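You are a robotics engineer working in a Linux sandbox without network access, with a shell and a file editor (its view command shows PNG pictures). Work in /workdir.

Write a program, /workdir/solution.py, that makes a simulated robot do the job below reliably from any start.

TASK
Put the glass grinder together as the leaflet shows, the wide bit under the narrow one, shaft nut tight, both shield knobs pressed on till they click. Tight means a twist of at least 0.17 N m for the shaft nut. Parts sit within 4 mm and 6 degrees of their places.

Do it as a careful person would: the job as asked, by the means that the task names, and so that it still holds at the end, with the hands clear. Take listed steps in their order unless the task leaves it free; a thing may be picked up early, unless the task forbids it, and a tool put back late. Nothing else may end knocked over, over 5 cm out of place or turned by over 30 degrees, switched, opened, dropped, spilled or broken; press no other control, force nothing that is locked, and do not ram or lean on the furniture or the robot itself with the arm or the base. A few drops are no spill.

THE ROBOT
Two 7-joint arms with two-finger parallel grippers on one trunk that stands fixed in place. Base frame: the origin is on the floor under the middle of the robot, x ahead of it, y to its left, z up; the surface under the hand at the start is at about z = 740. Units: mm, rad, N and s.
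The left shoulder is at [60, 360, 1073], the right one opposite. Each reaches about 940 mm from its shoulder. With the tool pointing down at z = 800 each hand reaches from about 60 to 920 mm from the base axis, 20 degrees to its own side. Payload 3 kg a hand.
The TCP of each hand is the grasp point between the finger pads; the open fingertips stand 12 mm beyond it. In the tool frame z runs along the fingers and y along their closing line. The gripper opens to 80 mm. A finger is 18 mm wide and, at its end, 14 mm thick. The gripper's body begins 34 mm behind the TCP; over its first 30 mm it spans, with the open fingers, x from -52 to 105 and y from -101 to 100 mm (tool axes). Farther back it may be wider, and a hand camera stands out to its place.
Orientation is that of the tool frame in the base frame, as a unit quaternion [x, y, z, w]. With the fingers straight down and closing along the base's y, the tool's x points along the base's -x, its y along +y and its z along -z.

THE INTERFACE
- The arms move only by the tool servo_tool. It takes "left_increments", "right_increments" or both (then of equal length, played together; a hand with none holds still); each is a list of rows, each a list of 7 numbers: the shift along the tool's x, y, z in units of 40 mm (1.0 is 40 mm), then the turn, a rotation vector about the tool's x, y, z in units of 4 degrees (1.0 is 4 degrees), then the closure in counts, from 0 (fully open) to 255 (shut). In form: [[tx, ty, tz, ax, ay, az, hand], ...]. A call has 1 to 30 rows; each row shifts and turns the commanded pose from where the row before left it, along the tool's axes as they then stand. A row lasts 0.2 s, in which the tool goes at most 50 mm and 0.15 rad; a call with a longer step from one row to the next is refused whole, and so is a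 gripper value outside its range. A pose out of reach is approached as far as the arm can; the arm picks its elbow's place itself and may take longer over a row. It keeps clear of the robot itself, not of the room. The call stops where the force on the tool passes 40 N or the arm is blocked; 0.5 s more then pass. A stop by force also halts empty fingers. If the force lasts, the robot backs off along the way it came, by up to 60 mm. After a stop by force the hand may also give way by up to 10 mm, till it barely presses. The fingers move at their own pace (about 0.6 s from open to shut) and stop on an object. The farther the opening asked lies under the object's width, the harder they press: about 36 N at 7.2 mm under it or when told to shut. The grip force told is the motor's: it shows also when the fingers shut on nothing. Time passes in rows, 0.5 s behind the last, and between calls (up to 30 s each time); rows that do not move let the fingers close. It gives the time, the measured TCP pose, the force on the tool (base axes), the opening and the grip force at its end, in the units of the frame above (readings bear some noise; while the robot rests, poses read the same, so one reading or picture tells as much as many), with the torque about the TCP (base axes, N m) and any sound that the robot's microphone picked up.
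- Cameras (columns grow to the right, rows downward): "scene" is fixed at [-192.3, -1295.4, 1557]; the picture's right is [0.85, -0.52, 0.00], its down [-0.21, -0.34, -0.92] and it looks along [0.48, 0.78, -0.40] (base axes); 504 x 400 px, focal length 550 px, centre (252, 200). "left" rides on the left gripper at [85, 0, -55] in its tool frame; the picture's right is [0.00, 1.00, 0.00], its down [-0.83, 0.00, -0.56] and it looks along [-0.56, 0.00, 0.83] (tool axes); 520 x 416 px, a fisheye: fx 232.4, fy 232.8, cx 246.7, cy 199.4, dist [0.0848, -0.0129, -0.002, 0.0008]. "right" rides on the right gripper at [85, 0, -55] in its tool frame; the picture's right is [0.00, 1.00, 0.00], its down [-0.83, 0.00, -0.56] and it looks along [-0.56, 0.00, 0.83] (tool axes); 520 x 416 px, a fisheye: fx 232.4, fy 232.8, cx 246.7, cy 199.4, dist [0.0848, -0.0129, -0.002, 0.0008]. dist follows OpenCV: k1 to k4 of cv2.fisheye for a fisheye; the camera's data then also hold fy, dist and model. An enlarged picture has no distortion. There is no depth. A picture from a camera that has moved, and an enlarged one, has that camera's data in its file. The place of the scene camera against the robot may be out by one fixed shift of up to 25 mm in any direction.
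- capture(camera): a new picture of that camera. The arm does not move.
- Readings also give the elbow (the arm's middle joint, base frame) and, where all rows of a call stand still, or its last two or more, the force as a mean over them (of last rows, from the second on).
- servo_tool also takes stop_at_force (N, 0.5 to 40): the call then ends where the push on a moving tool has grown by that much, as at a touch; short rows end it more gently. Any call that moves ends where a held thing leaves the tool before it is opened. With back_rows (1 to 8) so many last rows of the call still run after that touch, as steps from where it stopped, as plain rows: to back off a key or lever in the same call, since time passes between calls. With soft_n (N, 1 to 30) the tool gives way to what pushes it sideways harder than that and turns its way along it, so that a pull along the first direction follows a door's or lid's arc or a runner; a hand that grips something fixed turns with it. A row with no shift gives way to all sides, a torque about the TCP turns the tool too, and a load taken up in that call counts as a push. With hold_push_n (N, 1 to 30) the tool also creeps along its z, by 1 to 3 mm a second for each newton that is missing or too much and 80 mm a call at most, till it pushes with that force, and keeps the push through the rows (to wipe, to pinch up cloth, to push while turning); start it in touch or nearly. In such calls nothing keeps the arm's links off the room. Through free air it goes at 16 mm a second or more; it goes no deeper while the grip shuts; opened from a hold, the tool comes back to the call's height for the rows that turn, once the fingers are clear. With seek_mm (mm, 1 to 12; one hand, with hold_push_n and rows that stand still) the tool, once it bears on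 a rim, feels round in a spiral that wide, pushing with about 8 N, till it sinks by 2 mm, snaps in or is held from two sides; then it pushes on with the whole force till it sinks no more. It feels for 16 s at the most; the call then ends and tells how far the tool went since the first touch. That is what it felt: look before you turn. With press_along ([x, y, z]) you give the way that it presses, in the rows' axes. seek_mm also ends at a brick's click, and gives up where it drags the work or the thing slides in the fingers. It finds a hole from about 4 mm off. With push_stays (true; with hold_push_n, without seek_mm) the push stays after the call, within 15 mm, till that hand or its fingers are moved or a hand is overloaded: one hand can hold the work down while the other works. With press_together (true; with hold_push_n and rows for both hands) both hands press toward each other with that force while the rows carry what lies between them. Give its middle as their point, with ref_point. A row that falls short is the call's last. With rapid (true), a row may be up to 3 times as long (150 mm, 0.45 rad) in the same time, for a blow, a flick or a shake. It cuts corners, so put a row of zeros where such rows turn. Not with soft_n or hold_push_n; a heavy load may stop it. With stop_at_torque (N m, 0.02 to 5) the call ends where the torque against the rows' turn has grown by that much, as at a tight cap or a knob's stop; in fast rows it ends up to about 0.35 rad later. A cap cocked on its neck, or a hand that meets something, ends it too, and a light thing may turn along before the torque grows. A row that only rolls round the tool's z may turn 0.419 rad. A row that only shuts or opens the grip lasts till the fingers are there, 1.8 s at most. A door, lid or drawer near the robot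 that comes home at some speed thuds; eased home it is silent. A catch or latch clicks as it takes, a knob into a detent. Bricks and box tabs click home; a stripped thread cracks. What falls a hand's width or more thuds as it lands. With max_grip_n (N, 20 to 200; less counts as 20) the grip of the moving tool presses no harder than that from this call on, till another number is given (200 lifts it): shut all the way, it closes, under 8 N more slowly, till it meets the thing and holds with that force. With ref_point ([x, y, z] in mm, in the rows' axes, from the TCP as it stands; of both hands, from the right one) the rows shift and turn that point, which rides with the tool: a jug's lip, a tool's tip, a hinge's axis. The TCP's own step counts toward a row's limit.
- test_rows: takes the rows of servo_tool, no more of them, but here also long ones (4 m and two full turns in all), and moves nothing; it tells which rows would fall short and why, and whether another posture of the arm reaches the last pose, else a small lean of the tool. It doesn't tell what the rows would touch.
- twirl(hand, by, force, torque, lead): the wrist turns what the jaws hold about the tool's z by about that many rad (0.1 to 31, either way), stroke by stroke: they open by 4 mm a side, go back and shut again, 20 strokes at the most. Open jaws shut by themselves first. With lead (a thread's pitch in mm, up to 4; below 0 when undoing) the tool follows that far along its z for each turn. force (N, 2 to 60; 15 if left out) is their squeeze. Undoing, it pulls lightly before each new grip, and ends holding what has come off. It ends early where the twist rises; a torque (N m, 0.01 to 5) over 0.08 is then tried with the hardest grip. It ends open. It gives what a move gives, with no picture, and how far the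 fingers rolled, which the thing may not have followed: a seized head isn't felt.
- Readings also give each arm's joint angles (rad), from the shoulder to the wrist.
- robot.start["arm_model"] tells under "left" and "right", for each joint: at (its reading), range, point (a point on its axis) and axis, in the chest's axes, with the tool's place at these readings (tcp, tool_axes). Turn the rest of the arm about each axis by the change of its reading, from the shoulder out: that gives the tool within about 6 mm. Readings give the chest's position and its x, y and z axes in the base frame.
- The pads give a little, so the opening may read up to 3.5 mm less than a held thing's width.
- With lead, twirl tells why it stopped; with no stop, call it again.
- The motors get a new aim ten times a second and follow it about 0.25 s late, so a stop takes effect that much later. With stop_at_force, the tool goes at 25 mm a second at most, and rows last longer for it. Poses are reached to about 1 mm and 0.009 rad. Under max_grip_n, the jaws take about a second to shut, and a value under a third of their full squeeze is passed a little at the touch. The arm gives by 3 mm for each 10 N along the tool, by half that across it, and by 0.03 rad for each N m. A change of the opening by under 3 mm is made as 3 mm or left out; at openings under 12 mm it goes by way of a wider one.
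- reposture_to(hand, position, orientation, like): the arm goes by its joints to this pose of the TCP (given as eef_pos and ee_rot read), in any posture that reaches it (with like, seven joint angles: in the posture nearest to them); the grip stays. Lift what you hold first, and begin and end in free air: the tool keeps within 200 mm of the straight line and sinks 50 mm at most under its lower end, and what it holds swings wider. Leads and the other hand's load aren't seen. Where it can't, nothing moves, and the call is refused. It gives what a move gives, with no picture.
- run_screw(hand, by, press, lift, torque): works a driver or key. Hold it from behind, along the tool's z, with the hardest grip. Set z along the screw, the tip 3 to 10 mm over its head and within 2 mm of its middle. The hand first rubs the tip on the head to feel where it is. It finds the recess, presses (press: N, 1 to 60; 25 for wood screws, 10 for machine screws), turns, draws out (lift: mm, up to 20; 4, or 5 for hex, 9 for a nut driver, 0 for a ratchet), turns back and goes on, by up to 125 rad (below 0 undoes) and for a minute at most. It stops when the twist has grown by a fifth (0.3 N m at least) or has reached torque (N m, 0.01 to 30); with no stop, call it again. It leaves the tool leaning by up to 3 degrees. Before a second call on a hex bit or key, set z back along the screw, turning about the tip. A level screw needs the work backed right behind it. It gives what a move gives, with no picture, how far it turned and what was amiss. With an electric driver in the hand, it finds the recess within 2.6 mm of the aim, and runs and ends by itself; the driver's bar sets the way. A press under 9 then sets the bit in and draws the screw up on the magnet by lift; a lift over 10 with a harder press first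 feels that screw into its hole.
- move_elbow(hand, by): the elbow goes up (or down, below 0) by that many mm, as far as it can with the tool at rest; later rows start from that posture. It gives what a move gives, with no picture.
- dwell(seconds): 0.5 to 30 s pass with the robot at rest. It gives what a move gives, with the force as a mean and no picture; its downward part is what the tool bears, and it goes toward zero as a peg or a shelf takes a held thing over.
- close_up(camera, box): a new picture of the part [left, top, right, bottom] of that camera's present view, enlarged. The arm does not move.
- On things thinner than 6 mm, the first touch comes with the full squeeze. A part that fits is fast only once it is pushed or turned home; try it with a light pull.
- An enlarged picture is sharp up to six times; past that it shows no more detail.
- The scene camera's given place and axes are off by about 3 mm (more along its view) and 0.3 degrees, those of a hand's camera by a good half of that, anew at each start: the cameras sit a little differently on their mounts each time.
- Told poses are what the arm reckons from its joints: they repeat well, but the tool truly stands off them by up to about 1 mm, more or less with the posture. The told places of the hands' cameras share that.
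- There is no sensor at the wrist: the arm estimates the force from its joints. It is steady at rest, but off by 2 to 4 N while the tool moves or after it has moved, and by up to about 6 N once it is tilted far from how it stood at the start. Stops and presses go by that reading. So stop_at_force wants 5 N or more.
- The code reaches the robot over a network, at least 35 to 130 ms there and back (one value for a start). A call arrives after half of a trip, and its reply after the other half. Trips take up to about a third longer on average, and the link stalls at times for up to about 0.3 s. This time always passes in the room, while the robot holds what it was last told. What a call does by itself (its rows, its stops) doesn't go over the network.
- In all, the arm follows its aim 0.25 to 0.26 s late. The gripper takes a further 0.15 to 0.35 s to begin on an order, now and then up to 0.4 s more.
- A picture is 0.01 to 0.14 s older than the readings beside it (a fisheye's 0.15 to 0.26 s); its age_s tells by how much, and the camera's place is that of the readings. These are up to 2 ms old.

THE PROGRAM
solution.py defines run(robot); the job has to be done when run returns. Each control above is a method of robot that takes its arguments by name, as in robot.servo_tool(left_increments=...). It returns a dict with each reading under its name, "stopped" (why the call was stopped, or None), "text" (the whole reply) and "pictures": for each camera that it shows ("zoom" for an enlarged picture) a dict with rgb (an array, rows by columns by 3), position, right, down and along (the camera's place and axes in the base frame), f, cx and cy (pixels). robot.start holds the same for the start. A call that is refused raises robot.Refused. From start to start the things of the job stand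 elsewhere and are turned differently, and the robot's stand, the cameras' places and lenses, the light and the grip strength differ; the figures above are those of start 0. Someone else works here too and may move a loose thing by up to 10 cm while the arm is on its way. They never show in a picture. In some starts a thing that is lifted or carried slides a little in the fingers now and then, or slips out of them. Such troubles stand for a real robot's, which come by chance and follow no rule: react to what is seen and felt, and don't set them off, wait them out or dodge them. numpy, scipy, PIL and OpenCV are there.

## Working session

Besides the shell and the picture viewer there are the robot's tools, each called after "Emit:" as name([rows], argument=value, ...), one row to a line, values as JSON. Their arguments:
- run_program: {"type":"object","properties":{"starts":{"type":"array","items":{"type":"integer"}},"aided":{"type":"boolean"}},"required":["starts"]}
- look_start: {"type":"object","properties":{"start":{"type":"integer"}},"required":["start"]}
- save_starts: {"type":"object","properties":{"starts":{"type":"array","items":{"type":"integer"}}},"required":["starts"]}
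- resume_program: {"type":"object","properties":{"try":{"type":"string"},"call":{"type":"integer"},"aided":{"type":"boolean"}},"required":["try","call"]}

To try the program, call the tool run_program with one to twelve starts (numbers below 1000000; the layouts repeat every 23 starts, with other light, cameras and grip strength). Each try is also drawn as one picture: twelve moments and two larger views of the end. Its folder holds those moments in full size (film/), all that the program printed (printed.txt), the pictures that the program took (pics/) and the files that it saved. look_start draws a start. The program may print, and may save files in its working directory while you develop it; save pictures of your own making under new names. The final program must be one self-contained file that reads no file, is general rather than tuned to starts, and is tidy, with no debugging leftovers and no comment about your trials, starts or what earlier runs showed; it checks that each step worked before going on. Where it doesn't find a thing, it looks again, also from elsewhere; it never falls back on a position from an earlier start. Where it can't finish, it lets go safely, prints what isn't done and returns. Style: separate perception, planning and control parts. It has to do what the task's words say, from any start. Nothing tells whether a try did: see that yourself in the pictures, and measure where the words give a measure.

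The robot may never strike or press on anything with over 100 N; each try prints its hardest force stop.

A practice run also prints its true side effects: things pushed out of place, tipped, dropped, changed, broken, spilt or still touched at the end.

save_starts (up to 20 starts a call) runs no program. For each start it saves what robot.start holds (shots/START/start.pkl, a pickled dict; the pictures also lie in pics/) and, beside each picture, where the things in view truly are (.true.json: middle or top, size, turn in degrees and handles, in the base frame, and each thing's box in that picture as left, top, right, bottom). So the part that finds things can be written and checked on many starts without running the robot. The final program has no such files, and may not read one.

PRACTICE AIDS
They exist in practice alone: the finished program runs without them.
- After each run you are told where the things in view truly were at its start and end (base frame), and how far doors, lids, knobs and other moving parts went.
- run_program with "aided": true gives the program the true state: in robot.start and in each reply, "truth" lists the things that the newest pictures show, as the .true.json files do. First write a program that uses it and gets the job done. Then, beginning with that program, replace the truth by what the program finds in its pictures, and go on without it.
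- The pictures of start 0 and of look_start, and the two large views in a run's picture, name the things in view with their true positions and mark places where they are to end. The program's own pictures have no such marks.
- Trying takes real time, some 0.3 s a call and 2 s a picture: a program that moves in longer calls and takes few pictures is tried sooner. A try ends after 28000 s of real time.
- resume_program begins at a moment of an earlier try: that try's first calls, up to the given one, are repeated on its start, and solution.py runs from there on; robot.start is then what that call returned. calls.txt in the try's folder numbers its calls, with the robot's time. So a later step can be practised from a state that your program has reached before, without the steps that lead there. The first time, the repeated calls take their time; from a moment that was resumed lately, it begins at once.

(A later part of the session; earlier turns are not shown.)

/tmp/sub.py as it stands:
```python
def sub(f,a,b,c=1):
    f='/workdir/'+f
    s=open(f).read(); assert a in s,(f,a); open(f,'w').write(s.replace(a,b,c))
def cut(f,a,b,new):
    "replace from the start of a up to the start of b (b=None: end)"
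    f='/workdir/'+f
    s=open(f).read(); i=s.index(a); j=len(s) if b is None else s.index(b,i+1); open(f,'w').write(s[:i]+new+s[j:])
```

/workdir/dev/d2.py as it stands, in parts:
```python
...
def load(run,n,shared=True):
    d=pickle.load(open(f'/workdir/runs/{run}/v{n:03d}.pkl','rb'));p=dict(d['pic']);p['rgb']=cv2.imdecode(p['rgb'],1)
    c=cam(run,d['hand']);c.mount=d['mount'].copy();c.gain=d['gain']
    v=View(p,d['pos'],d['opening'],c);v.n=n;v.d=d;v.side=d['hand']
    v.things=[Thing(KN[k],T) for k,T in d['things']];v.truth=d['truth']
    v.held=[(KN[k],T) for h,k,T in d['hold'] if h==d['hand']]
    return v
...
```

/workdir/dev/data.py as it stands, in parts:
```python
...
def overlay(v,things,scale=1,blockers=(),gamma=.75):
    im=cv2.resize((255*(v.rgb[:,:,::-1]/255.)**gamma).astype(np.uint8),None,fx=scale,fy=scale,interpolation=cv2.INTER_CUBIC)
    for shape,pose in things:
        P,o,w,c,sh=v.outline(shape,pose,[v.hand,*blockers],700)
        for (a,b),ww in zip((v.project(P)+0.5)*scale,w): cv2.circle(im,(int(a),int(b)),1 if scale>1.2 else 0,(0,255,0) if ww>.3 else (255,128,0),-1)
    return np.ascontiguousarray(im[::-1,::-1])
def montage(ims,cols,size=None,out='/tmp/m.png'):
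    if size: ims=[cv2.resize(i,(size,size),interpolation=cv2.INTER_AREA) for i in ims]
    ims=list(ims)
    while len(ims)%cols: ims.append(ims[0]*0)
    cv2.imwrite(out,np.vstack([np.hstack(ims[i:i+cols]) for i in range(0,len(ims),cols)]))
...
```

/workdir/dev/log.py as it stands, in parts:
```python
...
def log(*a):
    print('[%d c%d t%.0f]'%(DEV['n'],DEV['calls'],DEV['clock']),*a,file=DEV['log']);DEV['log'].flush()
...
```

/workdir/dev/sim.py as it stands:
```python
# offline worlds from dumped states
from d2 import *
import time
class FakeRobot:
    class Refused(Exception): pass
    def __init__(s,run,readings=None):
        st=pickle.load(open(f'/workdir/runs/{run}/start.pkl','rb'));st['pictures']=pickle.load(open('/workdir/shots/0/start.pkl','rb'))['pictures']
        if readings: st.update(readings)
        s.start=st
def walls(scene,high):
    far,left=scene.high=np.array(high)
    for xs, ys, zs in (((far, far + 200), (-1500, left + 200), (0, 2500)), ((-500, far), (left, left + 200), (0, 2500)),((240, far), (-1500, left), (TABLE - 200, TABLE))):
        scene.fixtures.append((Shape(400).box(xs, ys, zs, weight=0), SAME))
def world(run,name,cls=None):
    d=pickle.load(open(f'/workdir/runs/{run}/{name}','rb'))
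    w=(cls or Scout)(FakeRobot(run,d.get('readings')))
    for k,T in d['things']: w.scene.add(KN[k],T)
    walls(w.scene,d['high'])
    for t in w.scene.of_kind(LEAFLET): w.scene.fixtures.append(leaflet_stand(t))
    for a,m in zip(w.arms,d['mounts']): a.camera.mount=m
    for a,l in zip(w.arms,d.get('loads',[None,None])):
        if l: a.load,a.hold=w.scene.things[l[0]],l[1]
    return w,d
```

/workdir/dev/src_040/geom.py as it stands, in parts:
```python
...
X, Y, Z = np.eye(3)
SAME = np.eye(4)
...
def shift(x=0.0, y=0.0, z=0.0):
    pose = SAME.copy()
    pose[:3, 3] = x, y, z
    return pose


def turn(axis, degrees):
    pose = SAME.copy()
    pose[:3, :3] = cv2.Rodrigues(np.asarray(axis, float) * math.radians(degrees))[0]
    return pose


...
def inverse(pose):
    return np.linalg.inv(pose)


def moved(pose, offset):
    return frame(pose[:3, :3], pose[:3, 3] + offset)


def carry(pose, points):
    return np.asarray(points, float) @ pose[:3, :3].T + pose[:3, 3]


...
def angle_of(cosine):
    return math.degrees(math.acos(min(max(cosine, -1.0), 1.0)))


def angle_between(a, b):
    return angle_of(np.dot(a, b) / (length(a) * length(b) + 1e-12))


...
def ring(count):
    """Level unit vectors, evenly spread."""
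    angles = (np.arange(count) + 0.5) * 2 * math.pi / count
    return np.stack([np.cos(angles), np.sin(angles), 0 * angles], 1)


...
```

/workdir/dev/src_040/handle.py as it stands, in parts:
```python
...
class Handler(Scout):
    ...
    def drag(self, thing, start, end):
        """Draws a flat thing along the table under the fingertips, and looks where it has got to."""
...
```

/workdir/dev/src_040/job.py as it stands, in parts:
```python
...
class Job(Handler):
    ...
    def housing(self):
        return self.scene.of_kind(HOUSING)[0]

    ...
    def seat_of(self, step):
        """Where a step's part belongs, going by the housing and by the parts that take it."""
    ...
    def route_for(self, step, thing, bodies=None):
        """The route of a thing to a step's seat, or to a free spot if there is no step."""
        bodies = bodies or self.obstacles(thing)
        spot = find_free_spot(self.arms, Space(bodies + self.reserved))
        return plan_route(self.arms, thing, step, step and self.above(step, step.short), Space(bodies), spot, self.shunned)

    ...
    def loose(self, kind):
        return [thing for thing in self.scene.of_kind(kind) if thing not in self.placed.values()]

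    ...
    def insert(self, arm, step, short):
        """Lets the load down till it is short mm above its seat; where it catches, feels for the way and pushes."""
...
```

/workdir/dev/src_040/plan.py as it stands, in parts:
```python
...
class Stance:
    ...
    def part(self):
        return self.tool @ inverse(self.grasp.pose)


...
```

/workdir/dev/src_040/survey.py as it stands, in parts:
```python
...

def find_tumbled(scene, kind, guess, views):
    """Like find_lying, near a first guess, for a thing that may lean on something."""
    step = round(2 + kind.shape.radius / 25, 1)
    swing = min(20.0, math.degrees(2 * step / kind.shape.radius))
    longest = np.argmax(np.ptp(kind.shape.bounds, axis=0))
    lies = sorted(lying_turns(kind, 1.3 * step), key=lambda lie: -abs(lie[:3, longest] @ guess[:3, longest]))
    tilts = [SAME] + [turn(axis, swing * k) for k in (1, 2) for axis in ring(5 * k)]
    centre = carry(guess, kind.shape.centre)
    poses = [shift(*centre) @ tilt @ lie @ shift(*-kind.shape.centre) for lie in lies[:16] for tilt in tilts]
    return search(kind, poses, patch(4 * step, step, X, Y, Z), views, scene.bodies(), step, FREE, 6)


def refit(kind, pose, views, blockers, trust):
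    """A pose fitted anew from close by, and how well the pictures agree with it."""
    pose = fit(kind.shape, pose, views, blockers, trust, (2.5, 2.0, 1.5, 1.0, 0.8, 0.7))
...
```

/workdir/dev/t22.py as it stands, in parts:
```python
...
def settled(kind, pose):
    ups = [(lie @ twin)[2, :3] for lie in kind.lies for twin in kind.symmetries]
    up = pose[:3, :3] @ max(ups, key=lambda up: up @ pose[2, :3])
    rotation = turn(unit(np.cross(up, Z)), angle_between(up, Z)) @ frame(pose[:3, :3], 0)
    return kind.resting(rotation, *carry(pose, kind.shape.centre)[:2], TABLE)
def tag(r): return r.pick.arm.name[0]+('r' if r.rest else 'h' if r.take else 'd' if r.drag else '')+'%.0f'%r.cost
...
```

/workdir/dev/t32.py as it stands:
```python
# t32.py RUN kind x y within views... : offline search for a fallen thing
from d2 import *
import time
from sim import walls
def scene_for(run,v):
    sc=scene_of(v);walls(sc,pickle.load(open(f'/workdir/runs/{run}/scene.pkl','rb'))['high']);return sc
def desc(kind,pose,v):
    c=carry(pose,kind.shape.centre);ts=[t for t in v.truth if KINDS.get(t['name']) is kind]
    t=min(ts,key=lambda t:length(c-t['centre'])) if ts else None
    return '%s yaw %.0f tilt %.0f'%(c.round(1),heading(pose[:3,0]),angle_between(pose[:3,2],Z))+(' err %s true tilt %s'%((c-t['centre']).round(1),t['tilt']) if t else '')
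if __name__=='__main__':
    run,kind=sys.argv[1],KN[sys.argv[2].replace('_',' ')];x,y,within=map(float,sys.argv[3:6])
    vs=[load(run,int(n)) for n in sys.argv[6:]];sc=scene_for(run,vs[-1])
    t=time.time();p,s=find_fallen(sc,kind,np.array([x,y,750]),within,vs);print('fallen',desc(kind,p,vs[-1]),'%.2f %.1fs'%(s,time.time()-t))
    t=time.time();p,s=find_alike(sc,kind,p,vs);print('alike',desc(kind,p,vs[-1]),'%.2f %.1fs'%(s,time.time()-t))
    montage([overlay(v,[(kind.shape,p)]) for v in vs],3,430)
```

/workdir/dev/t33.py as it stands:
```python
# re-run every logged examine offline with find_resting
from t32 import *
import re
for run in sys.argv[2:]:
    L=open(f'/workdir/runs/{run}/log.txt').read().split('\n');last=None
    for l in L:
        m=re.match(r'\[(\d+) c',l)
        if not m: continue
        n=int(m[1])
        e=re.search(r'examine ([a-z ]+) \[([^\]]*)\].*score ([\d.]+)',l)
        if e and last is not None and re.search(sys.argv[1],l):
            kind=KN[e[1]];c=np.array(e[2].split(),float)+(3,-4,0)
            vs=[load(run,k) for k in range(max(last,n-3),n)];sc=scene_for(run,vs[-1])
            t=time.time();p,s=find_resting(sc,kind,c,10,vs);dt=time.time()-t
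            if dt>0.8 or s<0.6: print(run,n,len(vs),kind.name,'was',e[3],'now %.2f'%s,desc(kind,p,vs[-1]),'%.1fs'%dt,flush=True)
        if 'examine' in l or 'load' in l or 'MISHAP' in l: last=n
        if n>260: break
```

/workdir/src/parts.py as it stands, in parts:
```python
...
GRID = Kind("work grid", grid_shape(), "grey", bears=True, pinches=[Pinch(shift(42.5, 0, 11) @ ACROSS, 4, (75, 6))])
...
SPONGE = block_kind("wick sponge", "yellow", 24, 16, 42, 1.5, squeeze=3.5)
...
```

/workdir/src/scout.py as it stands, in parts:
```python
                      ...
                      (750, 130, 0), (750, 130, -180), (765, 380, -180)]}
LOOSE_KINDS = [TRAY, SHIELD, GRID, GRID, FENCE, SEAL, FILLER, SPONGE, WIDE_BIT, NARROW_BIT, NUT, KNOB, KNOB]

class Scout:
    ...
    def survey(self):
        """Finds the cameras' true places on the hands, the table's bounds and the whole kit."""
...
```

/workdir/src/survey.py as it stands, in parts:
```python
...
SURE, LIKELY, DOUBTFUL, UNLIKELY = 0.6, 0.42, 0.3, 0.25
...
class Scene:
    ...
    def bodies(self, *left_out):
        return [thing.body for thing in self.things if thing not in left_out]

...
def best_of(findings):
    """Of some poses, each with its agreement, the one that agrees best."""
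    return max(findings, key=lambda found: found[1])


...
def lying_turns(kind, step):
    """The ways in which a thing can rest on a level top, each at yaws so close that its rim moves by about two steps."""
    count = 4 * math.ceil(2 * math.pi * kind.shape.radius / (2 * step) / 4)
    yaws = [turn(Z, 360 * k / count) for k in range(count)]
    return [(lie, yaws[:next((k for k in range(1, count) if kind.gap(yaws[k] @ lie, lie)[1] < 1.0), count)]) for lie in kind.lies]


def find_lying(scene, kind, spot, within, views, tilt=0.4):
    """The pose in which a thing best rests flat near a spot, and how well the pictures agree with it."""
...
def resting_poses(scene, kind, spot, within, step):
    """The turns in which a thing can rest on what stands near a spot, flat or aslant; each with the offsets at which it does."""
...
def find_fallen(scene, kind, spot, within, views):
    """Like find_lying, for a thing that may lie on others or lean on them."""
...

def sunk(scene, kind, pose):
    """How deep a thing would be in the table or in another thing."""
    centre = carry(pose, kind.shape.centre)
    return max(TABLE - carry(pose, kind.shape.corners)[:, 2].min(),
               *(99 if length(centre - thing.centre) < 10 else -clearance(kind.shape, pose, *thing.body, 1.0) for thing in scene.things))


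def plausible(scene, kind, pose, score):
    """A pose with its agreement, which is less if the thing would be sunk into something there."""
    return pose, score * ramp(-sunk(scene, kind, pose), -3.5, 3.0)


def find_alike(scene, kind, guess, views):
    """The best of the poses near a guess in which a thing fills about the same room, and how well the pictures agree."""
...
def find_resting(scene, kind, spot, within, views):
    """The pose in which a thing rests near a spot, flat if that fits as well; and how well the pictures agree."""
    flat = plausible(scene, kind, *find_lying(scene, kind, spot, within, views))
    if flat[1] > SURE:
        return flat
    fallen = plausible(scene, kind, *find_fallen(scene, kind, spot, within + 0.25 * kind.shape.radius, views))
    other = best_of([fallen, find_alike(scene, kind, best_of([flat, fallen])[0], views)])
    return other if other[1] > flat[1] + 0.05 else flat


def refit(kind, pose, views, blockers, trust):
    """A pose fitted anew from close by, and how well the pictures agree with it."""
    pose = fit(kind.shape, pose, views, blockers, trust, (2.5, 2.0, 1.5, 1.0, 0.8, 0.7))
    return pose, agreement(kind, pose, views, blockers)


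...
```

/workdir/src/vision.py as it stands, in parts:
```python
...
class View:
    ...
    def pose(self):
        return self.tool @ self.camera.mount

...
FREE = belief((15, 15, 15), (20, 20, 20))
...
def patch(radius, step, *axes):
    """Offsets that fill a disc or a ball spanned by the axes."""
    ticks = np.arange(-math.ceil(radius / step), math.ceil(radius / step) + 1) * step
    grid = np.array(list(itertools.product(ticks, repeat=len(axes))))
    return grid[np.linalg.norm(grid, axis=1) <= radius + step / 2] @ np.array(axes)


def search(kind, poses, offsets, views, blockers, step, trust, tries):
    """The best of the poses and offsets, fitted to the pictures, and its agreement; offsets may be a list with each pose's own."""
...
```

```bash
cd /workdir; cat > /tmp/ed.py <<'E'
from sub import *
sub('src/survey.py','''def sunk(scene''','''def find_tumbled(scene, kind, guess, views):
    """Like find_fallen, close to a first guess, whatever the thing may lean on."""
    step = round(2 + kind.shape.radius / 25, 1)
    swing = min(20.0, math.degrees(2 * step / kind.shape.radius))
    longest = np.argmax(np.ptp(kind.shape.bounds, axis=0))
    lies = sorted((yaw @ lie for lie, yaws in lying_turns(kind, 1.3 * step) for yaw in yaws),
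                  key=lambda lie: -abs(lie[:3, longest] @ guess[:3, longest]))
    tilts = [SAME] + [turn(axis, swing * k) for k in (1, 2) for axis in ring(5 * k)]
    centre = carry(guess, kind.shape.centre)
    poses = [shift(*centre) @ tilt @ lie @ shift(*-kind.shape.centre) for lie in lies[:16] for tilt in tilts]
    return search(kind, poses, patch(4 * step, step, X, Y, Z), views, scene.bodies(), step, FREE, 6)


def sunk(scene''')
cut('src/survey.py','''    fallen = plausible(scene''','def refit(','''    found = [flat, plausible(scene, kind, *find_fallen(scene, kind, spot, within + 0.25 * kind.shape.radius, views))]
    if best_of(found)[1] < SURE + 0.1:
        found.append(plausible(scene, kind, *find_tumbled(scene, kind, best_of(found)[0], views)))
    best = best_of([*found, find_alike(scene, kind, best_of(found)[0], views)])
    return best if best[1] > flat[1] + 0.05 else flat


''')
E
cd /tmp; python3 ed.py; cd /workdir/dev; python3 t33.py 'fence|sponge' 040_start9 040_start0 040_start18 037_start1 036_start15 036_start13| head -12; cat > /tmp/a.py <<'E'
import sys;sys.path.insert(0,'/workdir/dev')
from t32 import *
import re,glob
for f in sorted(glob.glob('/workdir/runs/03[67]_start*/log.txt'))[::2]:
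    run=f.split('/')[-2]
    for l in open(f):
        e=re.match(r'\[(\d+) c.*examine eye shield \[([^\]]*)\].*score ([\d.]+)',l)
        if e and float(e[3])>0.61:
            n=int(e[1]);vs=[load(run,k) for k in (n-2,n-1)];sc=scene_for(run,vs[-1]);c=np.array(e[2].split(),float)
            print(run,e[3],[round(find_resting(sc,GRID,c+d,15,vs)[1],2) for d in ((0,0,0),)],round(find_lying(sc,GRID,c,50,vs)[1],2))
E
python3 /tmp/a.py
```

```text
040_start9 47 3 fence was 0.81 now 0.89 [498.1 137.2 760.6] yaw 166 tilt 8 err [0.1 0.2 0.6] true tilt 8 3.8s
040_start0 44 3 fence was 0.60 now 0.73 [700.5  13.  760.2] yaw 19 tilt 11 err [0.5 0.  1.2] true tilt 10 5.5s
040_start18 44 3 fence was 0.54 now 0.74 [745.9  14.3 754.6] yaw -159 tilt 93 err [-1.1  1.3  0.6] true tilt 93 3.9s
040_start18 47 3 fence was 0.40 now 0.26 [762.2 153.9 745.1] yaw -88 tilt 83 err [ 15.2 140.9  -8.9] true tilt 93 6.6s
040_start18 50 3 fence was 0.00 now 0.23 [758.7 245.3 745.2] yaw 92 tilt 89 err [ 11.7 232.3  -8.8] true tilt 93 7.1s
040_start18 52 2 fence was 0.09 now 0.07 [915.4 393.1 745.8] yaw -168 tilt 90 err [168.4 380.1  -8.2] true tilt 93 2.5s
036_start15 50 3 wick sponge was 0.95 now 0.34 [623.6  43.4 765.2] yaw 107 tilt 176 err [ 1.6 -2.6  3.2] true tilt 54 1.8s
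036_start13 46 2 fence was 0.00 now 0.84 [ 489.7 -295.5  754.8] yaw 179 tilt 88 err [-0.3  0.5  0.8] true tilt 90 1.5s
036_start13 48 2 fence was 0.09 now 0.07 [1034.1  634.2  743.3] yaw -90 tilt 90 err [544.1 930.2 -10.7] true tilt 90 2.2s
036_start13 50 2 fence was 0.08 now 0.12 [1040.5  254.7  749. ] yaw 92 tilt 92 err [550.5 550.7  -5. ] true tilt 90 2.1s
036_start13 52 2 fence was 0.11 now 0.00 [833.6 681.1 740.2] yaw -180 tilt 90 err [343.6 977.1 -13.8] true tilt 90 2.0s
036_start11 0.87 [np.float64(0.1)] 0.26
036_start13 0.86 [np.float64(0.23)] 0.2
036_start15 0.90 [np.float64(0.26)] 0.23
036_start17 0.93 [np.float64(0.26)] 0.24
036_start19 0.89 [np.float64(0.24)] 0.2
036_start20 0.81 [np.float64(0.19)] 0.25
037_start0 0.76 [np.float64(0.22)] 0.19
037_start10 0.90 [np.float64(0.41)] 0.31
037_start22 0.74 [np.float64(0.28)] 0.3
037_start4 0.78 [np.float64(0.17)] 0.2
037_start6 0.89 [np.float64(0.23)] 0.23
037_start8 0.91 [np.float64(0.22)] 0.22
```

```bash
cd /workdir/dev; sed -i 's/LOOSE_KINDS = \[TRAY, SHIELD, GRID, GRID,/LOOSE_KINDS = [TRAY, GRID, GRID, SHIELD,/' ../src/scout.py; grep -n "examine" ../runs/036_start15/log.txt | sed -n 6,9p | cut -c1-160; cat > /tmp/a.py <<'E'
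import sys;sys.path.insert(0,'/workdir/dev')
from t32 import *
run='036_start15';vs=[load(run,k) for k in (47,48,49)];sc=scene_for(run,vs[-1]);k=SPONGE
for c in ([622,46,762],[626,42,762],[618,50,762]):
  c=np.array(c,float)
  a=find_lying(sc,k,c,10,vs);b=find_fallen(sc,k,c,16,vs);t=find_tumbled(sc,k,best_of([a,b])[0],vs);u=find_alike(sc,k,t[0],vs)
  for p,s in (a,b,t,u): print(desc(k,p,vs[-1]),'%.2f'%s,'sunk %.1f'%sunk(sc,k,p))
montage([overlay(v,[(k.shape,t[0])]) for v in vs],3,400)
E
python3 /tmp/a.py
```

```text
19:[45 c153 t244] examine shaft seal [458.6 131.3 745. ] yaw -8.8 tilt 0.2 err [1.6 0.3 1. ] tr(yaw 121.0 tilt 0) score 0.85 0.2s
20:[47 c161 t260] examine filler block [ 861.1 -239.9  754. ] yaw 179.6 tilt 0.2 err [ 1.1 -0.9  2. ] tr(yaw 180.0 tilt 0) score 0.97 0.3s
21:[50 c172 t277] examine wick sponge [623.7  46.2 763.1] yaw 94.3 tilt 54.5 err [1.7 0.2 1.1] tr(yaw 95.0 tilt 54) score 0.95 1.2s
22:[52 c179 t290] examine wide bit [751.   20.8 753.1] yaw 11.0 tilt 0.3 err [ 1.  -0.2  1.1] tr(yaw 158.0 tilt 0) score 0.72 0.2s
[621.2  53.9 751.5] yaw 174 tilt 90 err [ -0.8   7.9 -10.5] true tilt 54 0.27 sunk 6.0
[620.4  58.7 761.4] yaw -72 tilt 142 err [-1.6 12.7 -0.6] true tilt 54 0.55 sunk 9.7
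[623.7  46.2 763.1] yaw 94 tilt 55 err [1.7 0.2 1.1] true tilt 54 0.95 sunk 1.2
[623.7  46.2 763.1] yaw 94 tilt 125 err [1.7 0.2 1.1] true tilt 54 0.95 sunk 1.2
[622.5  45.5 761.1] yaw 108 tilt 0 err [ 0.5 -0.5 -0.9] true tilt 54 0.22 sunk -0.0
[620.8  52.7 753.5] yaw 50 tilt 88 err [-1.2  6.7 -8.5] true tilt 54 0.31 sunk 5.0
[623.7  46.2 763.1] yaw 94 tilt 55 err [1.7 0.2 1.1] true tilt 54 0.95 sunk 1.2
[623.7  46.2 763.1] yaw 94 tilt 125 err [1.7 0.2 1.1] true tilt 54 0.95 sunk 1.2
[621.2  53.9 751.6] yaw 172 tilt 90 err [ -0.8   7.9 -10.4] true tilt 54 0.27 sunk 6.0
[622.8  44.9 762.3] yaw 108 tilt 3 err [ 0.8 -1.1  0.3] true tilt 54 0.28 sunk -0.6
[623.7  46.2 763.1] yaw 94 tilt 55 err [1.7 0.2 1.1] true tilt 54 0.95 sunk 1.2
[623.7  46.2 763.1] yaw 94 tilt 125 err [1.7 0.2 1.1] true tilt 54 0.95 sunk 1.2
```

View /tmp/m.png

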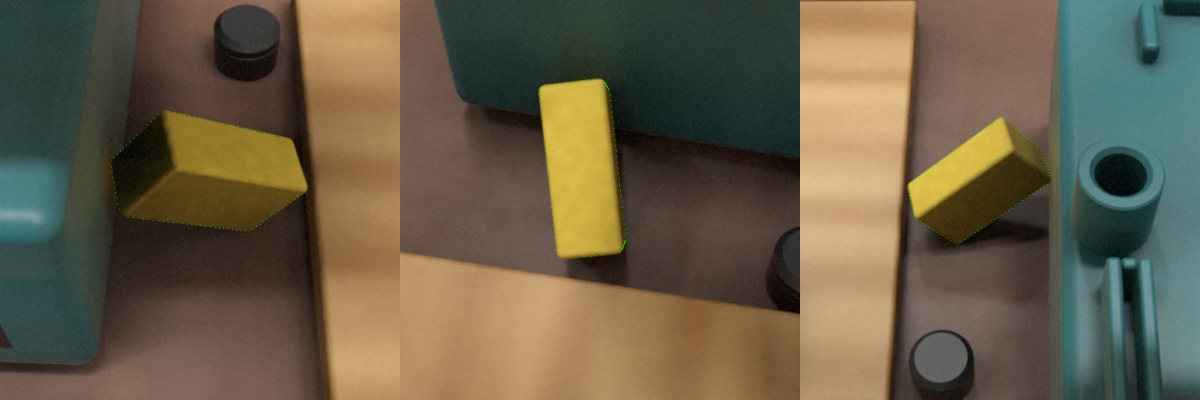

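```bash
cd /workdir; cat > /tmp/ed.py <<'E'
from sub import *
sub('src/survey.py','''    if best_of(found)[1] < SURE + 0.1:
        found.append(plausible(scene, kind, *find_tumbled(scene, kind, best_of(found)[0], views)))
''','''    for guess, _ in found[::-1]:
        if best_of(found)[1] < SURE + 0.1:
            found.append(plausible(scene, kind, *find_tumbled(scene, kind, guess, views)))
''')
E
cd /tmp; python3 ed.py; cd /workdir/dev; python3 t33.py 'fence|sponge' 040_start9 036_start15; cat t22.py; ls ../runs/s4
```

```text
040_start9 47 3 fence was 0.81 now 0.89 [498.1 137.2 760.6] yaw 166 tilt 8 err [0.1 0.2 0.6] true tilt 8 3.6s
036_start15 50 3 wick sponge was 0.95 now 0.95 [623.7  46.2 763.1] yaw 94 tilt 125 err [1.7 0.2 1.1] true tilt 54 1.8s
from sim import *
from job import *
def tl(tool): 
    l,y=lean_and_yaw(tool);return '%s yaw %.0f lean %.0f'%(tool[:3,3].round(),y,np.degrees(length(l)))
def desc(r): return r and ('%.1f'%r.cost,r.pick.arm.name,tl(r.pick.tool),'rest '+tl(r.rest.tool) if r.rest else 'handover' if r.take else 'drag '+tl(r.drag.tool) if r.drag else 'direct '+tl(r.place.tool))
def settled(kind, pose):
    ups = [(lie @ twin)[2, :3] for lie in kind.lies for twin in kind.symmetries]
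    up = pose[:3, :3] @ max(ups, key=lambda up: up @ pose[2, :3])
    rotation = turn(unit(np.cross(up, Z)), angle_between(up, Z)) @ frame(pose[:3, :3], 0)
    return kind.resting(rotation, *carry(pose, kind.shape.centre)[:2], TABLE)
def tag(r): return r.pick.arm.name[0]+('r' if r.rest else 'h' if r.take else 'd' if r.drag else '')+'%.0f'%r.cost
def bring(w,th,tags,depth=0):
    r=w.route_for(None,th);group=None
    if not r and not depth:
        room=plan_room(w.arms,th,w.slidable(),w.scene)
        if not room: tags.append('NOROOM');return
        group,h,way,bl=room;w.reserved+=displaced(group,0)+displaced(group,way)
        for b in bl: tags.append('['+b.kind.name.split()[-1]);bring(w,b,tags,1)
        tags.append('%s%s'%(group[0].kind.name,way[:2].round().astype(int).tolist()))
        for t in group: t.pose=moved(t.pose,way)
        r=w.route_for(None,th)
    if r: tags.append(tag(r));th.pose=settled(th.kind,r.rest.part)
    else: tags.append('FAIL')
    if group:
        if not plan_slide(w.arms,group,h,-way,w.obstacles(*group)): tags.append('NOBACK')
        for t in group: t.pose=moved(t.pose,-way)
def plan_all(run,name,verbose=False,w=None):
    w=w or world(run,name,Job)[0];out=[];imagined={}
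    for step in w.steps:
        th=next((t for t in w.loose(step.kind) if t not in imagined),None);t=time.time()
        if th is None: continue
        if th.kind.can_be_set_down:
            bodies=w.scene.fixtures+[(t.kind.shape,imagined.get(t,t.pose)) for t in w.scene.things if t is not th]
            if not w.route_for(step,th,bodies):
                tags=[];bring(w,th,tags);out.append('OUT-%s:%s(%.0fs)'%(step.name.split()[-1],'>'.join(tags).replace(' ',''),time.time()-t))
        imagined[th]=w.seat_of(step)
    for step in w.steps:
        t=time.time();tags=[]
        if not w.loose(step.kind): out.append(step.name+':MISSING');continue
        for k in range(4):
            rs=[(w.route_for(step,th),th) for th in w.loose(step.kind)];ok=[x for x in rs if x[0]]
            if not ok: tags.append('NONE');th=rs[0][1];break
            r,th=min(ok,key=lambda x:x[0].cost)
            if verbose: print(step.name,desc(r))
            tags.append(tag(r))
            if r.rest: th.pose=settled(th.kind,r.rest.part)
            elif r.drag: th.pose=r.drag.part
            else: break
        if step.short: tags.append('regrip' if plan_regrip(w.arms,step,w.seat_of(step),Space(w.obstacles(th))) else 'NOREGRIP')
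        th.pose=w.seat_of(step);w.placed[step]=th
        out.append('%s:%s%s'%(step.name.split()[-1],'>'.join(tags),'(%.0fs)'%(time.time()-t) if time.time()-t>15 else ''))
    print(run,' '.join(out),flush=True)
if __name__=='__main__':
    for run in sys.argv[1:]: plan_all(run,'scene.pkl')
calls.txt
film
film.png
log.txt
pics
printed.txt
scene.pkl
solution.py
start.pkl
state00_216.pkl
v000.pkl
v001.pkl
v002.pkl
v003.pkl
v004.pkl
v005.pkl
v006.pkl
v007.pkl
v008.pkl
v009.pkl
v010.pkl
v011.pkl
v012.pkl
v013.pkl
v014.pkl
v015.pkl
v016.pkl
v017.pkl
v018.pkl
v019.pkl
v020.pkl
v021.pkl
v022.pkl
v023.pkl
v024.pkl
v025.pkl
v026.pkl
v027.pkl
v028.pkl
v029.pkl
v030.pkl
v031.pkl
v032.pkl
v033.pkl
v034.pkl
v035.pkl
v036.pkl
v037.pkl
v038.pkl
v039.pkl
v040.pkl
v041.pkl
v042.pkl
v043.pkl
v044.pkl
v045.pkl
v046.pkl
v047.pkl
v048.pkl
v049.pkl
v050.pkl
v051.pkl
v052.pkl
v053.pkl
v054.pkl
v055.pkl
v056.pkl
v057.pkl
v058.pkl
v059.pkl
v060.pkl
v061.pkl
```

```bash
cd /workdir/dev; cat > t34.py <<'E'
# t34.py stepindex nsamples layouts... : can the planner seat a part from random fallen poses?
from t22 import *
import random
def fallen_pose(w,kind,spot,rng):
    lies=[k for k in range(len(kind.lies))]
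    flat=[l for l in kind.lies if np.ptp(carry(l,kind.shape.corners)[:,2])<46]
    lie=flat[rng.integers(len(flat))]
    k2=replace(kind,lies=[turn(Z,0)@lie]);ps=list(resting_poses(w.scene,k2,np.array([*spot[:2],750.]),0.1,0.5 if kind.shape.radius<30 else 2.0))
    ps=[moved(p,o[np.argmin(np.hypot(o[:,0],o[:,1]))]) for p,o in ps]
    ps=[ps[k] for k in rng.permutation(len(ps))[:6]]
    p=min(ps,key=lambda p:carry(p,kind.shape.centre)[2]+rng.uniform(0,10))
    for k in range(8):
        if sunk(w.scene,kind,p)>0.3: p=moved(p,Z*0.7)
    return p
def setup(lay,si,seed):
    rng=np.random.default_rng(seed);w=world('s%d'%lay,'scene.pkl',Job)[0]
    for a in w.arms: pass
    for step in w.steps[:si]:
        th=w.loose(step.kind)
        if th: th[0].pose=w.seat_of(step);w.placed[step]=th[0]
    step=w.steps[si];th=w.loose(step.kind)[0];w.scene.things.remove(th)
    for _ in range(30):
        spot=th.centre+(w.housing.centre-th.centre)*rng.uniform(0,0.8)**1.5+rng.normal(0,25,3)
        p=fallen_pose(w,step.kind,spot,rng)
        if sunk(w.scene,step.kind,p)<0.5 and carry(p,step.kind.shape.centre)[2]<860: break
    th.pose=p;w.scene.things.append(th);return w,step,th
if __name__=='__main__':
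    si=int(sys.argv[1]);out=[]
    for lay in map(int,sys.argv[3:]):
        for n in range(int(sys.argv[2])):
            w,step,th=setup(lay,si,lay*100+n);t=time.time();tags=[];c=th.centre;up=max(abs((th.pose@inverse(l))[:3,:3]@Z@Z) for l in th.kind.lies);up=max(abs(th.pose[2,:3]))
            for k in range(4):
                r=w.route_for(step,th)
                if not r: tags.append('NONE');break
                tags.append(tag(r))
                if r.rest: th.pose=settled(th.kind,r.rest.part)
                elif r.drag: th.pose=r.drag.part
                else: break
            out.append('%d.%d(%.0f,%.0f,z%.0f,t%.0f):%s%s'%(lay,n,c[0],c[1],c[2]-740,angle_of(up),'>'.join(tags),'(%.0fs)'%(time.time()-t) if time.time()-t>10 else ''))
    print(step.name,'ok %d/%d'%(sum('NONE' not in o for o in out),len(out)),' '.join(out))
E
(for si in 13 9 11 ; do timeout 500 python3 t34.py $si 3 0 4 9 17; done) > /tmp/o1.txt 2>&1 & (for si in 16 7 15 0; do timeout 500 python3 t34.py $si 3 0 4 9 17; done) > /tmp/o2.txt 2>&1; wait; cat /tmp/o1.txt /tmp/o2.txt
```

```text
shield post ok 10/12 0.0(691,82,z8,t2):NONE 0.1(692,-37,z33,t13):r6 0.2(660,-109,z29,t6):rh5(10s) 4.0(637,-65,z21,t2):l6 4.1(618,-10,z21,t2):l5 4.2(660,-150,z21,t2):rh7 9.0(628,29,z22,t2):rh7 9.1(655,36,z21,t23):rh4 9.2(639,40,z21,t2):l5 17.0(660,24,z20,t24):rh5 17.1(652,-54,z22,t2):l5 17.2(690,33,z8,t2):NONE
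fence ok 11/12 0.0(684,93,z90,t33):l2 0.1(664,110,z106,t23):rh5 0.2(684,19,z21,t0):rh7 4.0(664,-246,z6,t0):rh7 4.1(693,-46,z20,t0):NONE 4.2(656,-264,z12,t0):rh6 9.0(471,152,z6,t0):rh7 9.1(548,196,z20,t8):rh8 9.2(536,142,z27,t0):rh6 17.0(456,132,z6,t0):rh6 17.1(526,114,z11,t44):l5 17.2(509,146,z6,t0):rh6
narrow guard ok 3/12 0.0(782,-8,z2,t0):NONE 0.1(825,-50,z25,t23):rh6 0.2(735,52,z2,t0):NONE 4.0(806,-20,z21,t20):rh5 4.1(790,-92,z10,t8):NONE 4.2(778,-39,z2,t0):NONE 9.0(861,-82,z29,t0):NONE 9.1(739,89,z2,t0):NONE 9.2(731,56,z2,t0):NONE 17.0(772,-15,z2,t0):NONE 17.1(829,-64,z9,t16):rh6 17.2(797,20,z2,t0):NONE
shield knob ok 8/12 0.0(643,82,z7,t0):NONE 0.1(634,97,z78,t0):r3 0.2(589,56,z10,t0):r6 4.0(745,16,z7,t0):l4 4.1(697,50,z7,t0):NONE 4.2(765,-71,z7,t0):rr15>NONE 9.0(758,136,z10,t0):lr15>l6(12s) 9.1(794,103,z7,t0):lr17>NONE 9.2(778,149,z7,t0):l5 17.0(721,-43,z10,t0):l10 17.1(755,27,z10,t0):lr10>l5 17.2(742,87,z10,t0):r7
work grid ok 11/12 0.0(727,334,z8,t0):l5 0.1(761,347,z8,t0):l3 0.2(744,363,z8,t0):l2 4.0(824,556,z8,t0):l2 4.1(814,417,z21,t9):NONE 4.2(852,417,z22,t15):l2 9.0(687,575,z8,t0):l1 9.1(695,564,z8,t0):l1 9.2(712,559,z8,t0):l1 17.0(720,458,z8,t0):l1 17.1(755,444,z8,t0):l2 17.2(754,441,z8,t0):l2
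eye shield ok 12/12 0.0(597,503,z10,t0):l0 0.1(611,543,z10,t0):l0 0.2(561,602,z10,t0):l0 4.0(517,668,z10,t0):l0 4.1(621,488,z10,t0):l0 4.2(545,557,z10,t0):l0 9.0(646,789,z10,t0):l0 9.1(645,553,z10,t0):l0 9.2(674,760,z10,t0):l0 17.0(568,633,z10,t0):l0 17.1(627,590,z10,t0):l0 17.2(648,502,z10,t0):l0
water tray ok 12/12 0.0(599,372,z15,t0):l1 0.1(570,398,z15,t0):l1 0.2(562,416,z15,t0):l1 4.0(496,465,z15,t0):l1 4.1(524,445,z15,t0):l1 4.2(534,429,z15,t0):l1 9.0(518,555,z15,t0):l1 9.1(539,561,z15,t0):l1 9.2(554,541,z15,t0):l1 17.0(518,484,z15,t0):l1 17.1(586,466,z15,t0):l1 17.2(583,472,z15,t0):l1
```

```bash
cd /workdir/dev; cat > /tmp/a.py <<'E'
import sys;sys.path.insert(0,'/workdir/dev')
from t34 import *
for lay,n in ((4,2),(9,1)):
    w,step,th=setup(lay,16,lay*100+n);print('start',th.centre,angle_between(th.pose[:3,2],Z))
    for k in range(3):
        r=w.route_for(step,th);print(desc(r),r and r.rest and angle_between(r.rest.part[:3,2],Z))
        if not r or not r.rest: break
        th.pose=settled(th.kind,r.rest.part);print(th.centre,angle_between(th.pose[:3,2],Z))
E
python3 /tmp/a.py
```

```text
start [765.16 -71.43 747.3 ] 179.9999189679299
('15.1', 'right', '[765. -71. 757.] yaw 0 lean 0', 'rest [380.   5. 757.] yaw 20 lean 0') 179.9999189679299
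[380.    5.  747.3] 179.9999189679299
None None
start [794.21 103.11 747.3 ] 179.9999189679299
('16.9', 'left', '[793. 102. 758.] yaw -135 lean 45', 'rest [ 380. -130.  760.] yaw -80 lean 32') 166.66509178119244
[ 380.  -130.   747.3] 179.9999189679299
None None
```

```bash
cd /workdir; ls; ls src dev; wc -l src/*.py
```

```text
dev
lay.py
lay2.py
pics
runs
shots
solution.py
src
start0
dev:
ba.py
ba2.py
build.py
chk.py
crop.py
d2.py
data.py
e1.py
e2.py
e3.py
e4.py
e5.py
e6.py
e7.py
e8.py
e9.py
fit1.py
fit2.py
geom_old.py
last.sh
lg.sh
lib0.py
lib1.py
log.py
mk.sh
mont.py
np.py
pa.sh
pm.py
pmodels.py
res.sh
sh.sh
sim.py
slips.py
src_040
sub.py
t10.py
t11.py
t12.py
t13.py
t14.py
t15.py
t16.py
t17.py
t18.py
t19.py
t2.py
t20.py
t21.py
t22.py
t23.py
t24.py
t25.py
t26.py
t27.py
t28.py
t29.py
t3.py
t30.py
t31.py
t32.py
t33.py
t34.py
t4.py
t5.py
t6.py
t7.py
t8.py
t9.py
t_kin.py
tmap.py
tri.py
und.py

src:
control.py
geom.py
handle.py
job.py
kin.py
parts.py
plan.py
scout.py
space.py
survey.py
vision.py
   191 src/control.py
   318 src/geom.py
   150 src/handle.py
   392 src/job.py
   139 src/kin.py
   310 src/parts.py
   454 src/plan.py
   201 src/scout.py
   166 src/space.py
   356 src/survey.py
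   363 src/vision.py
  3040 total
```

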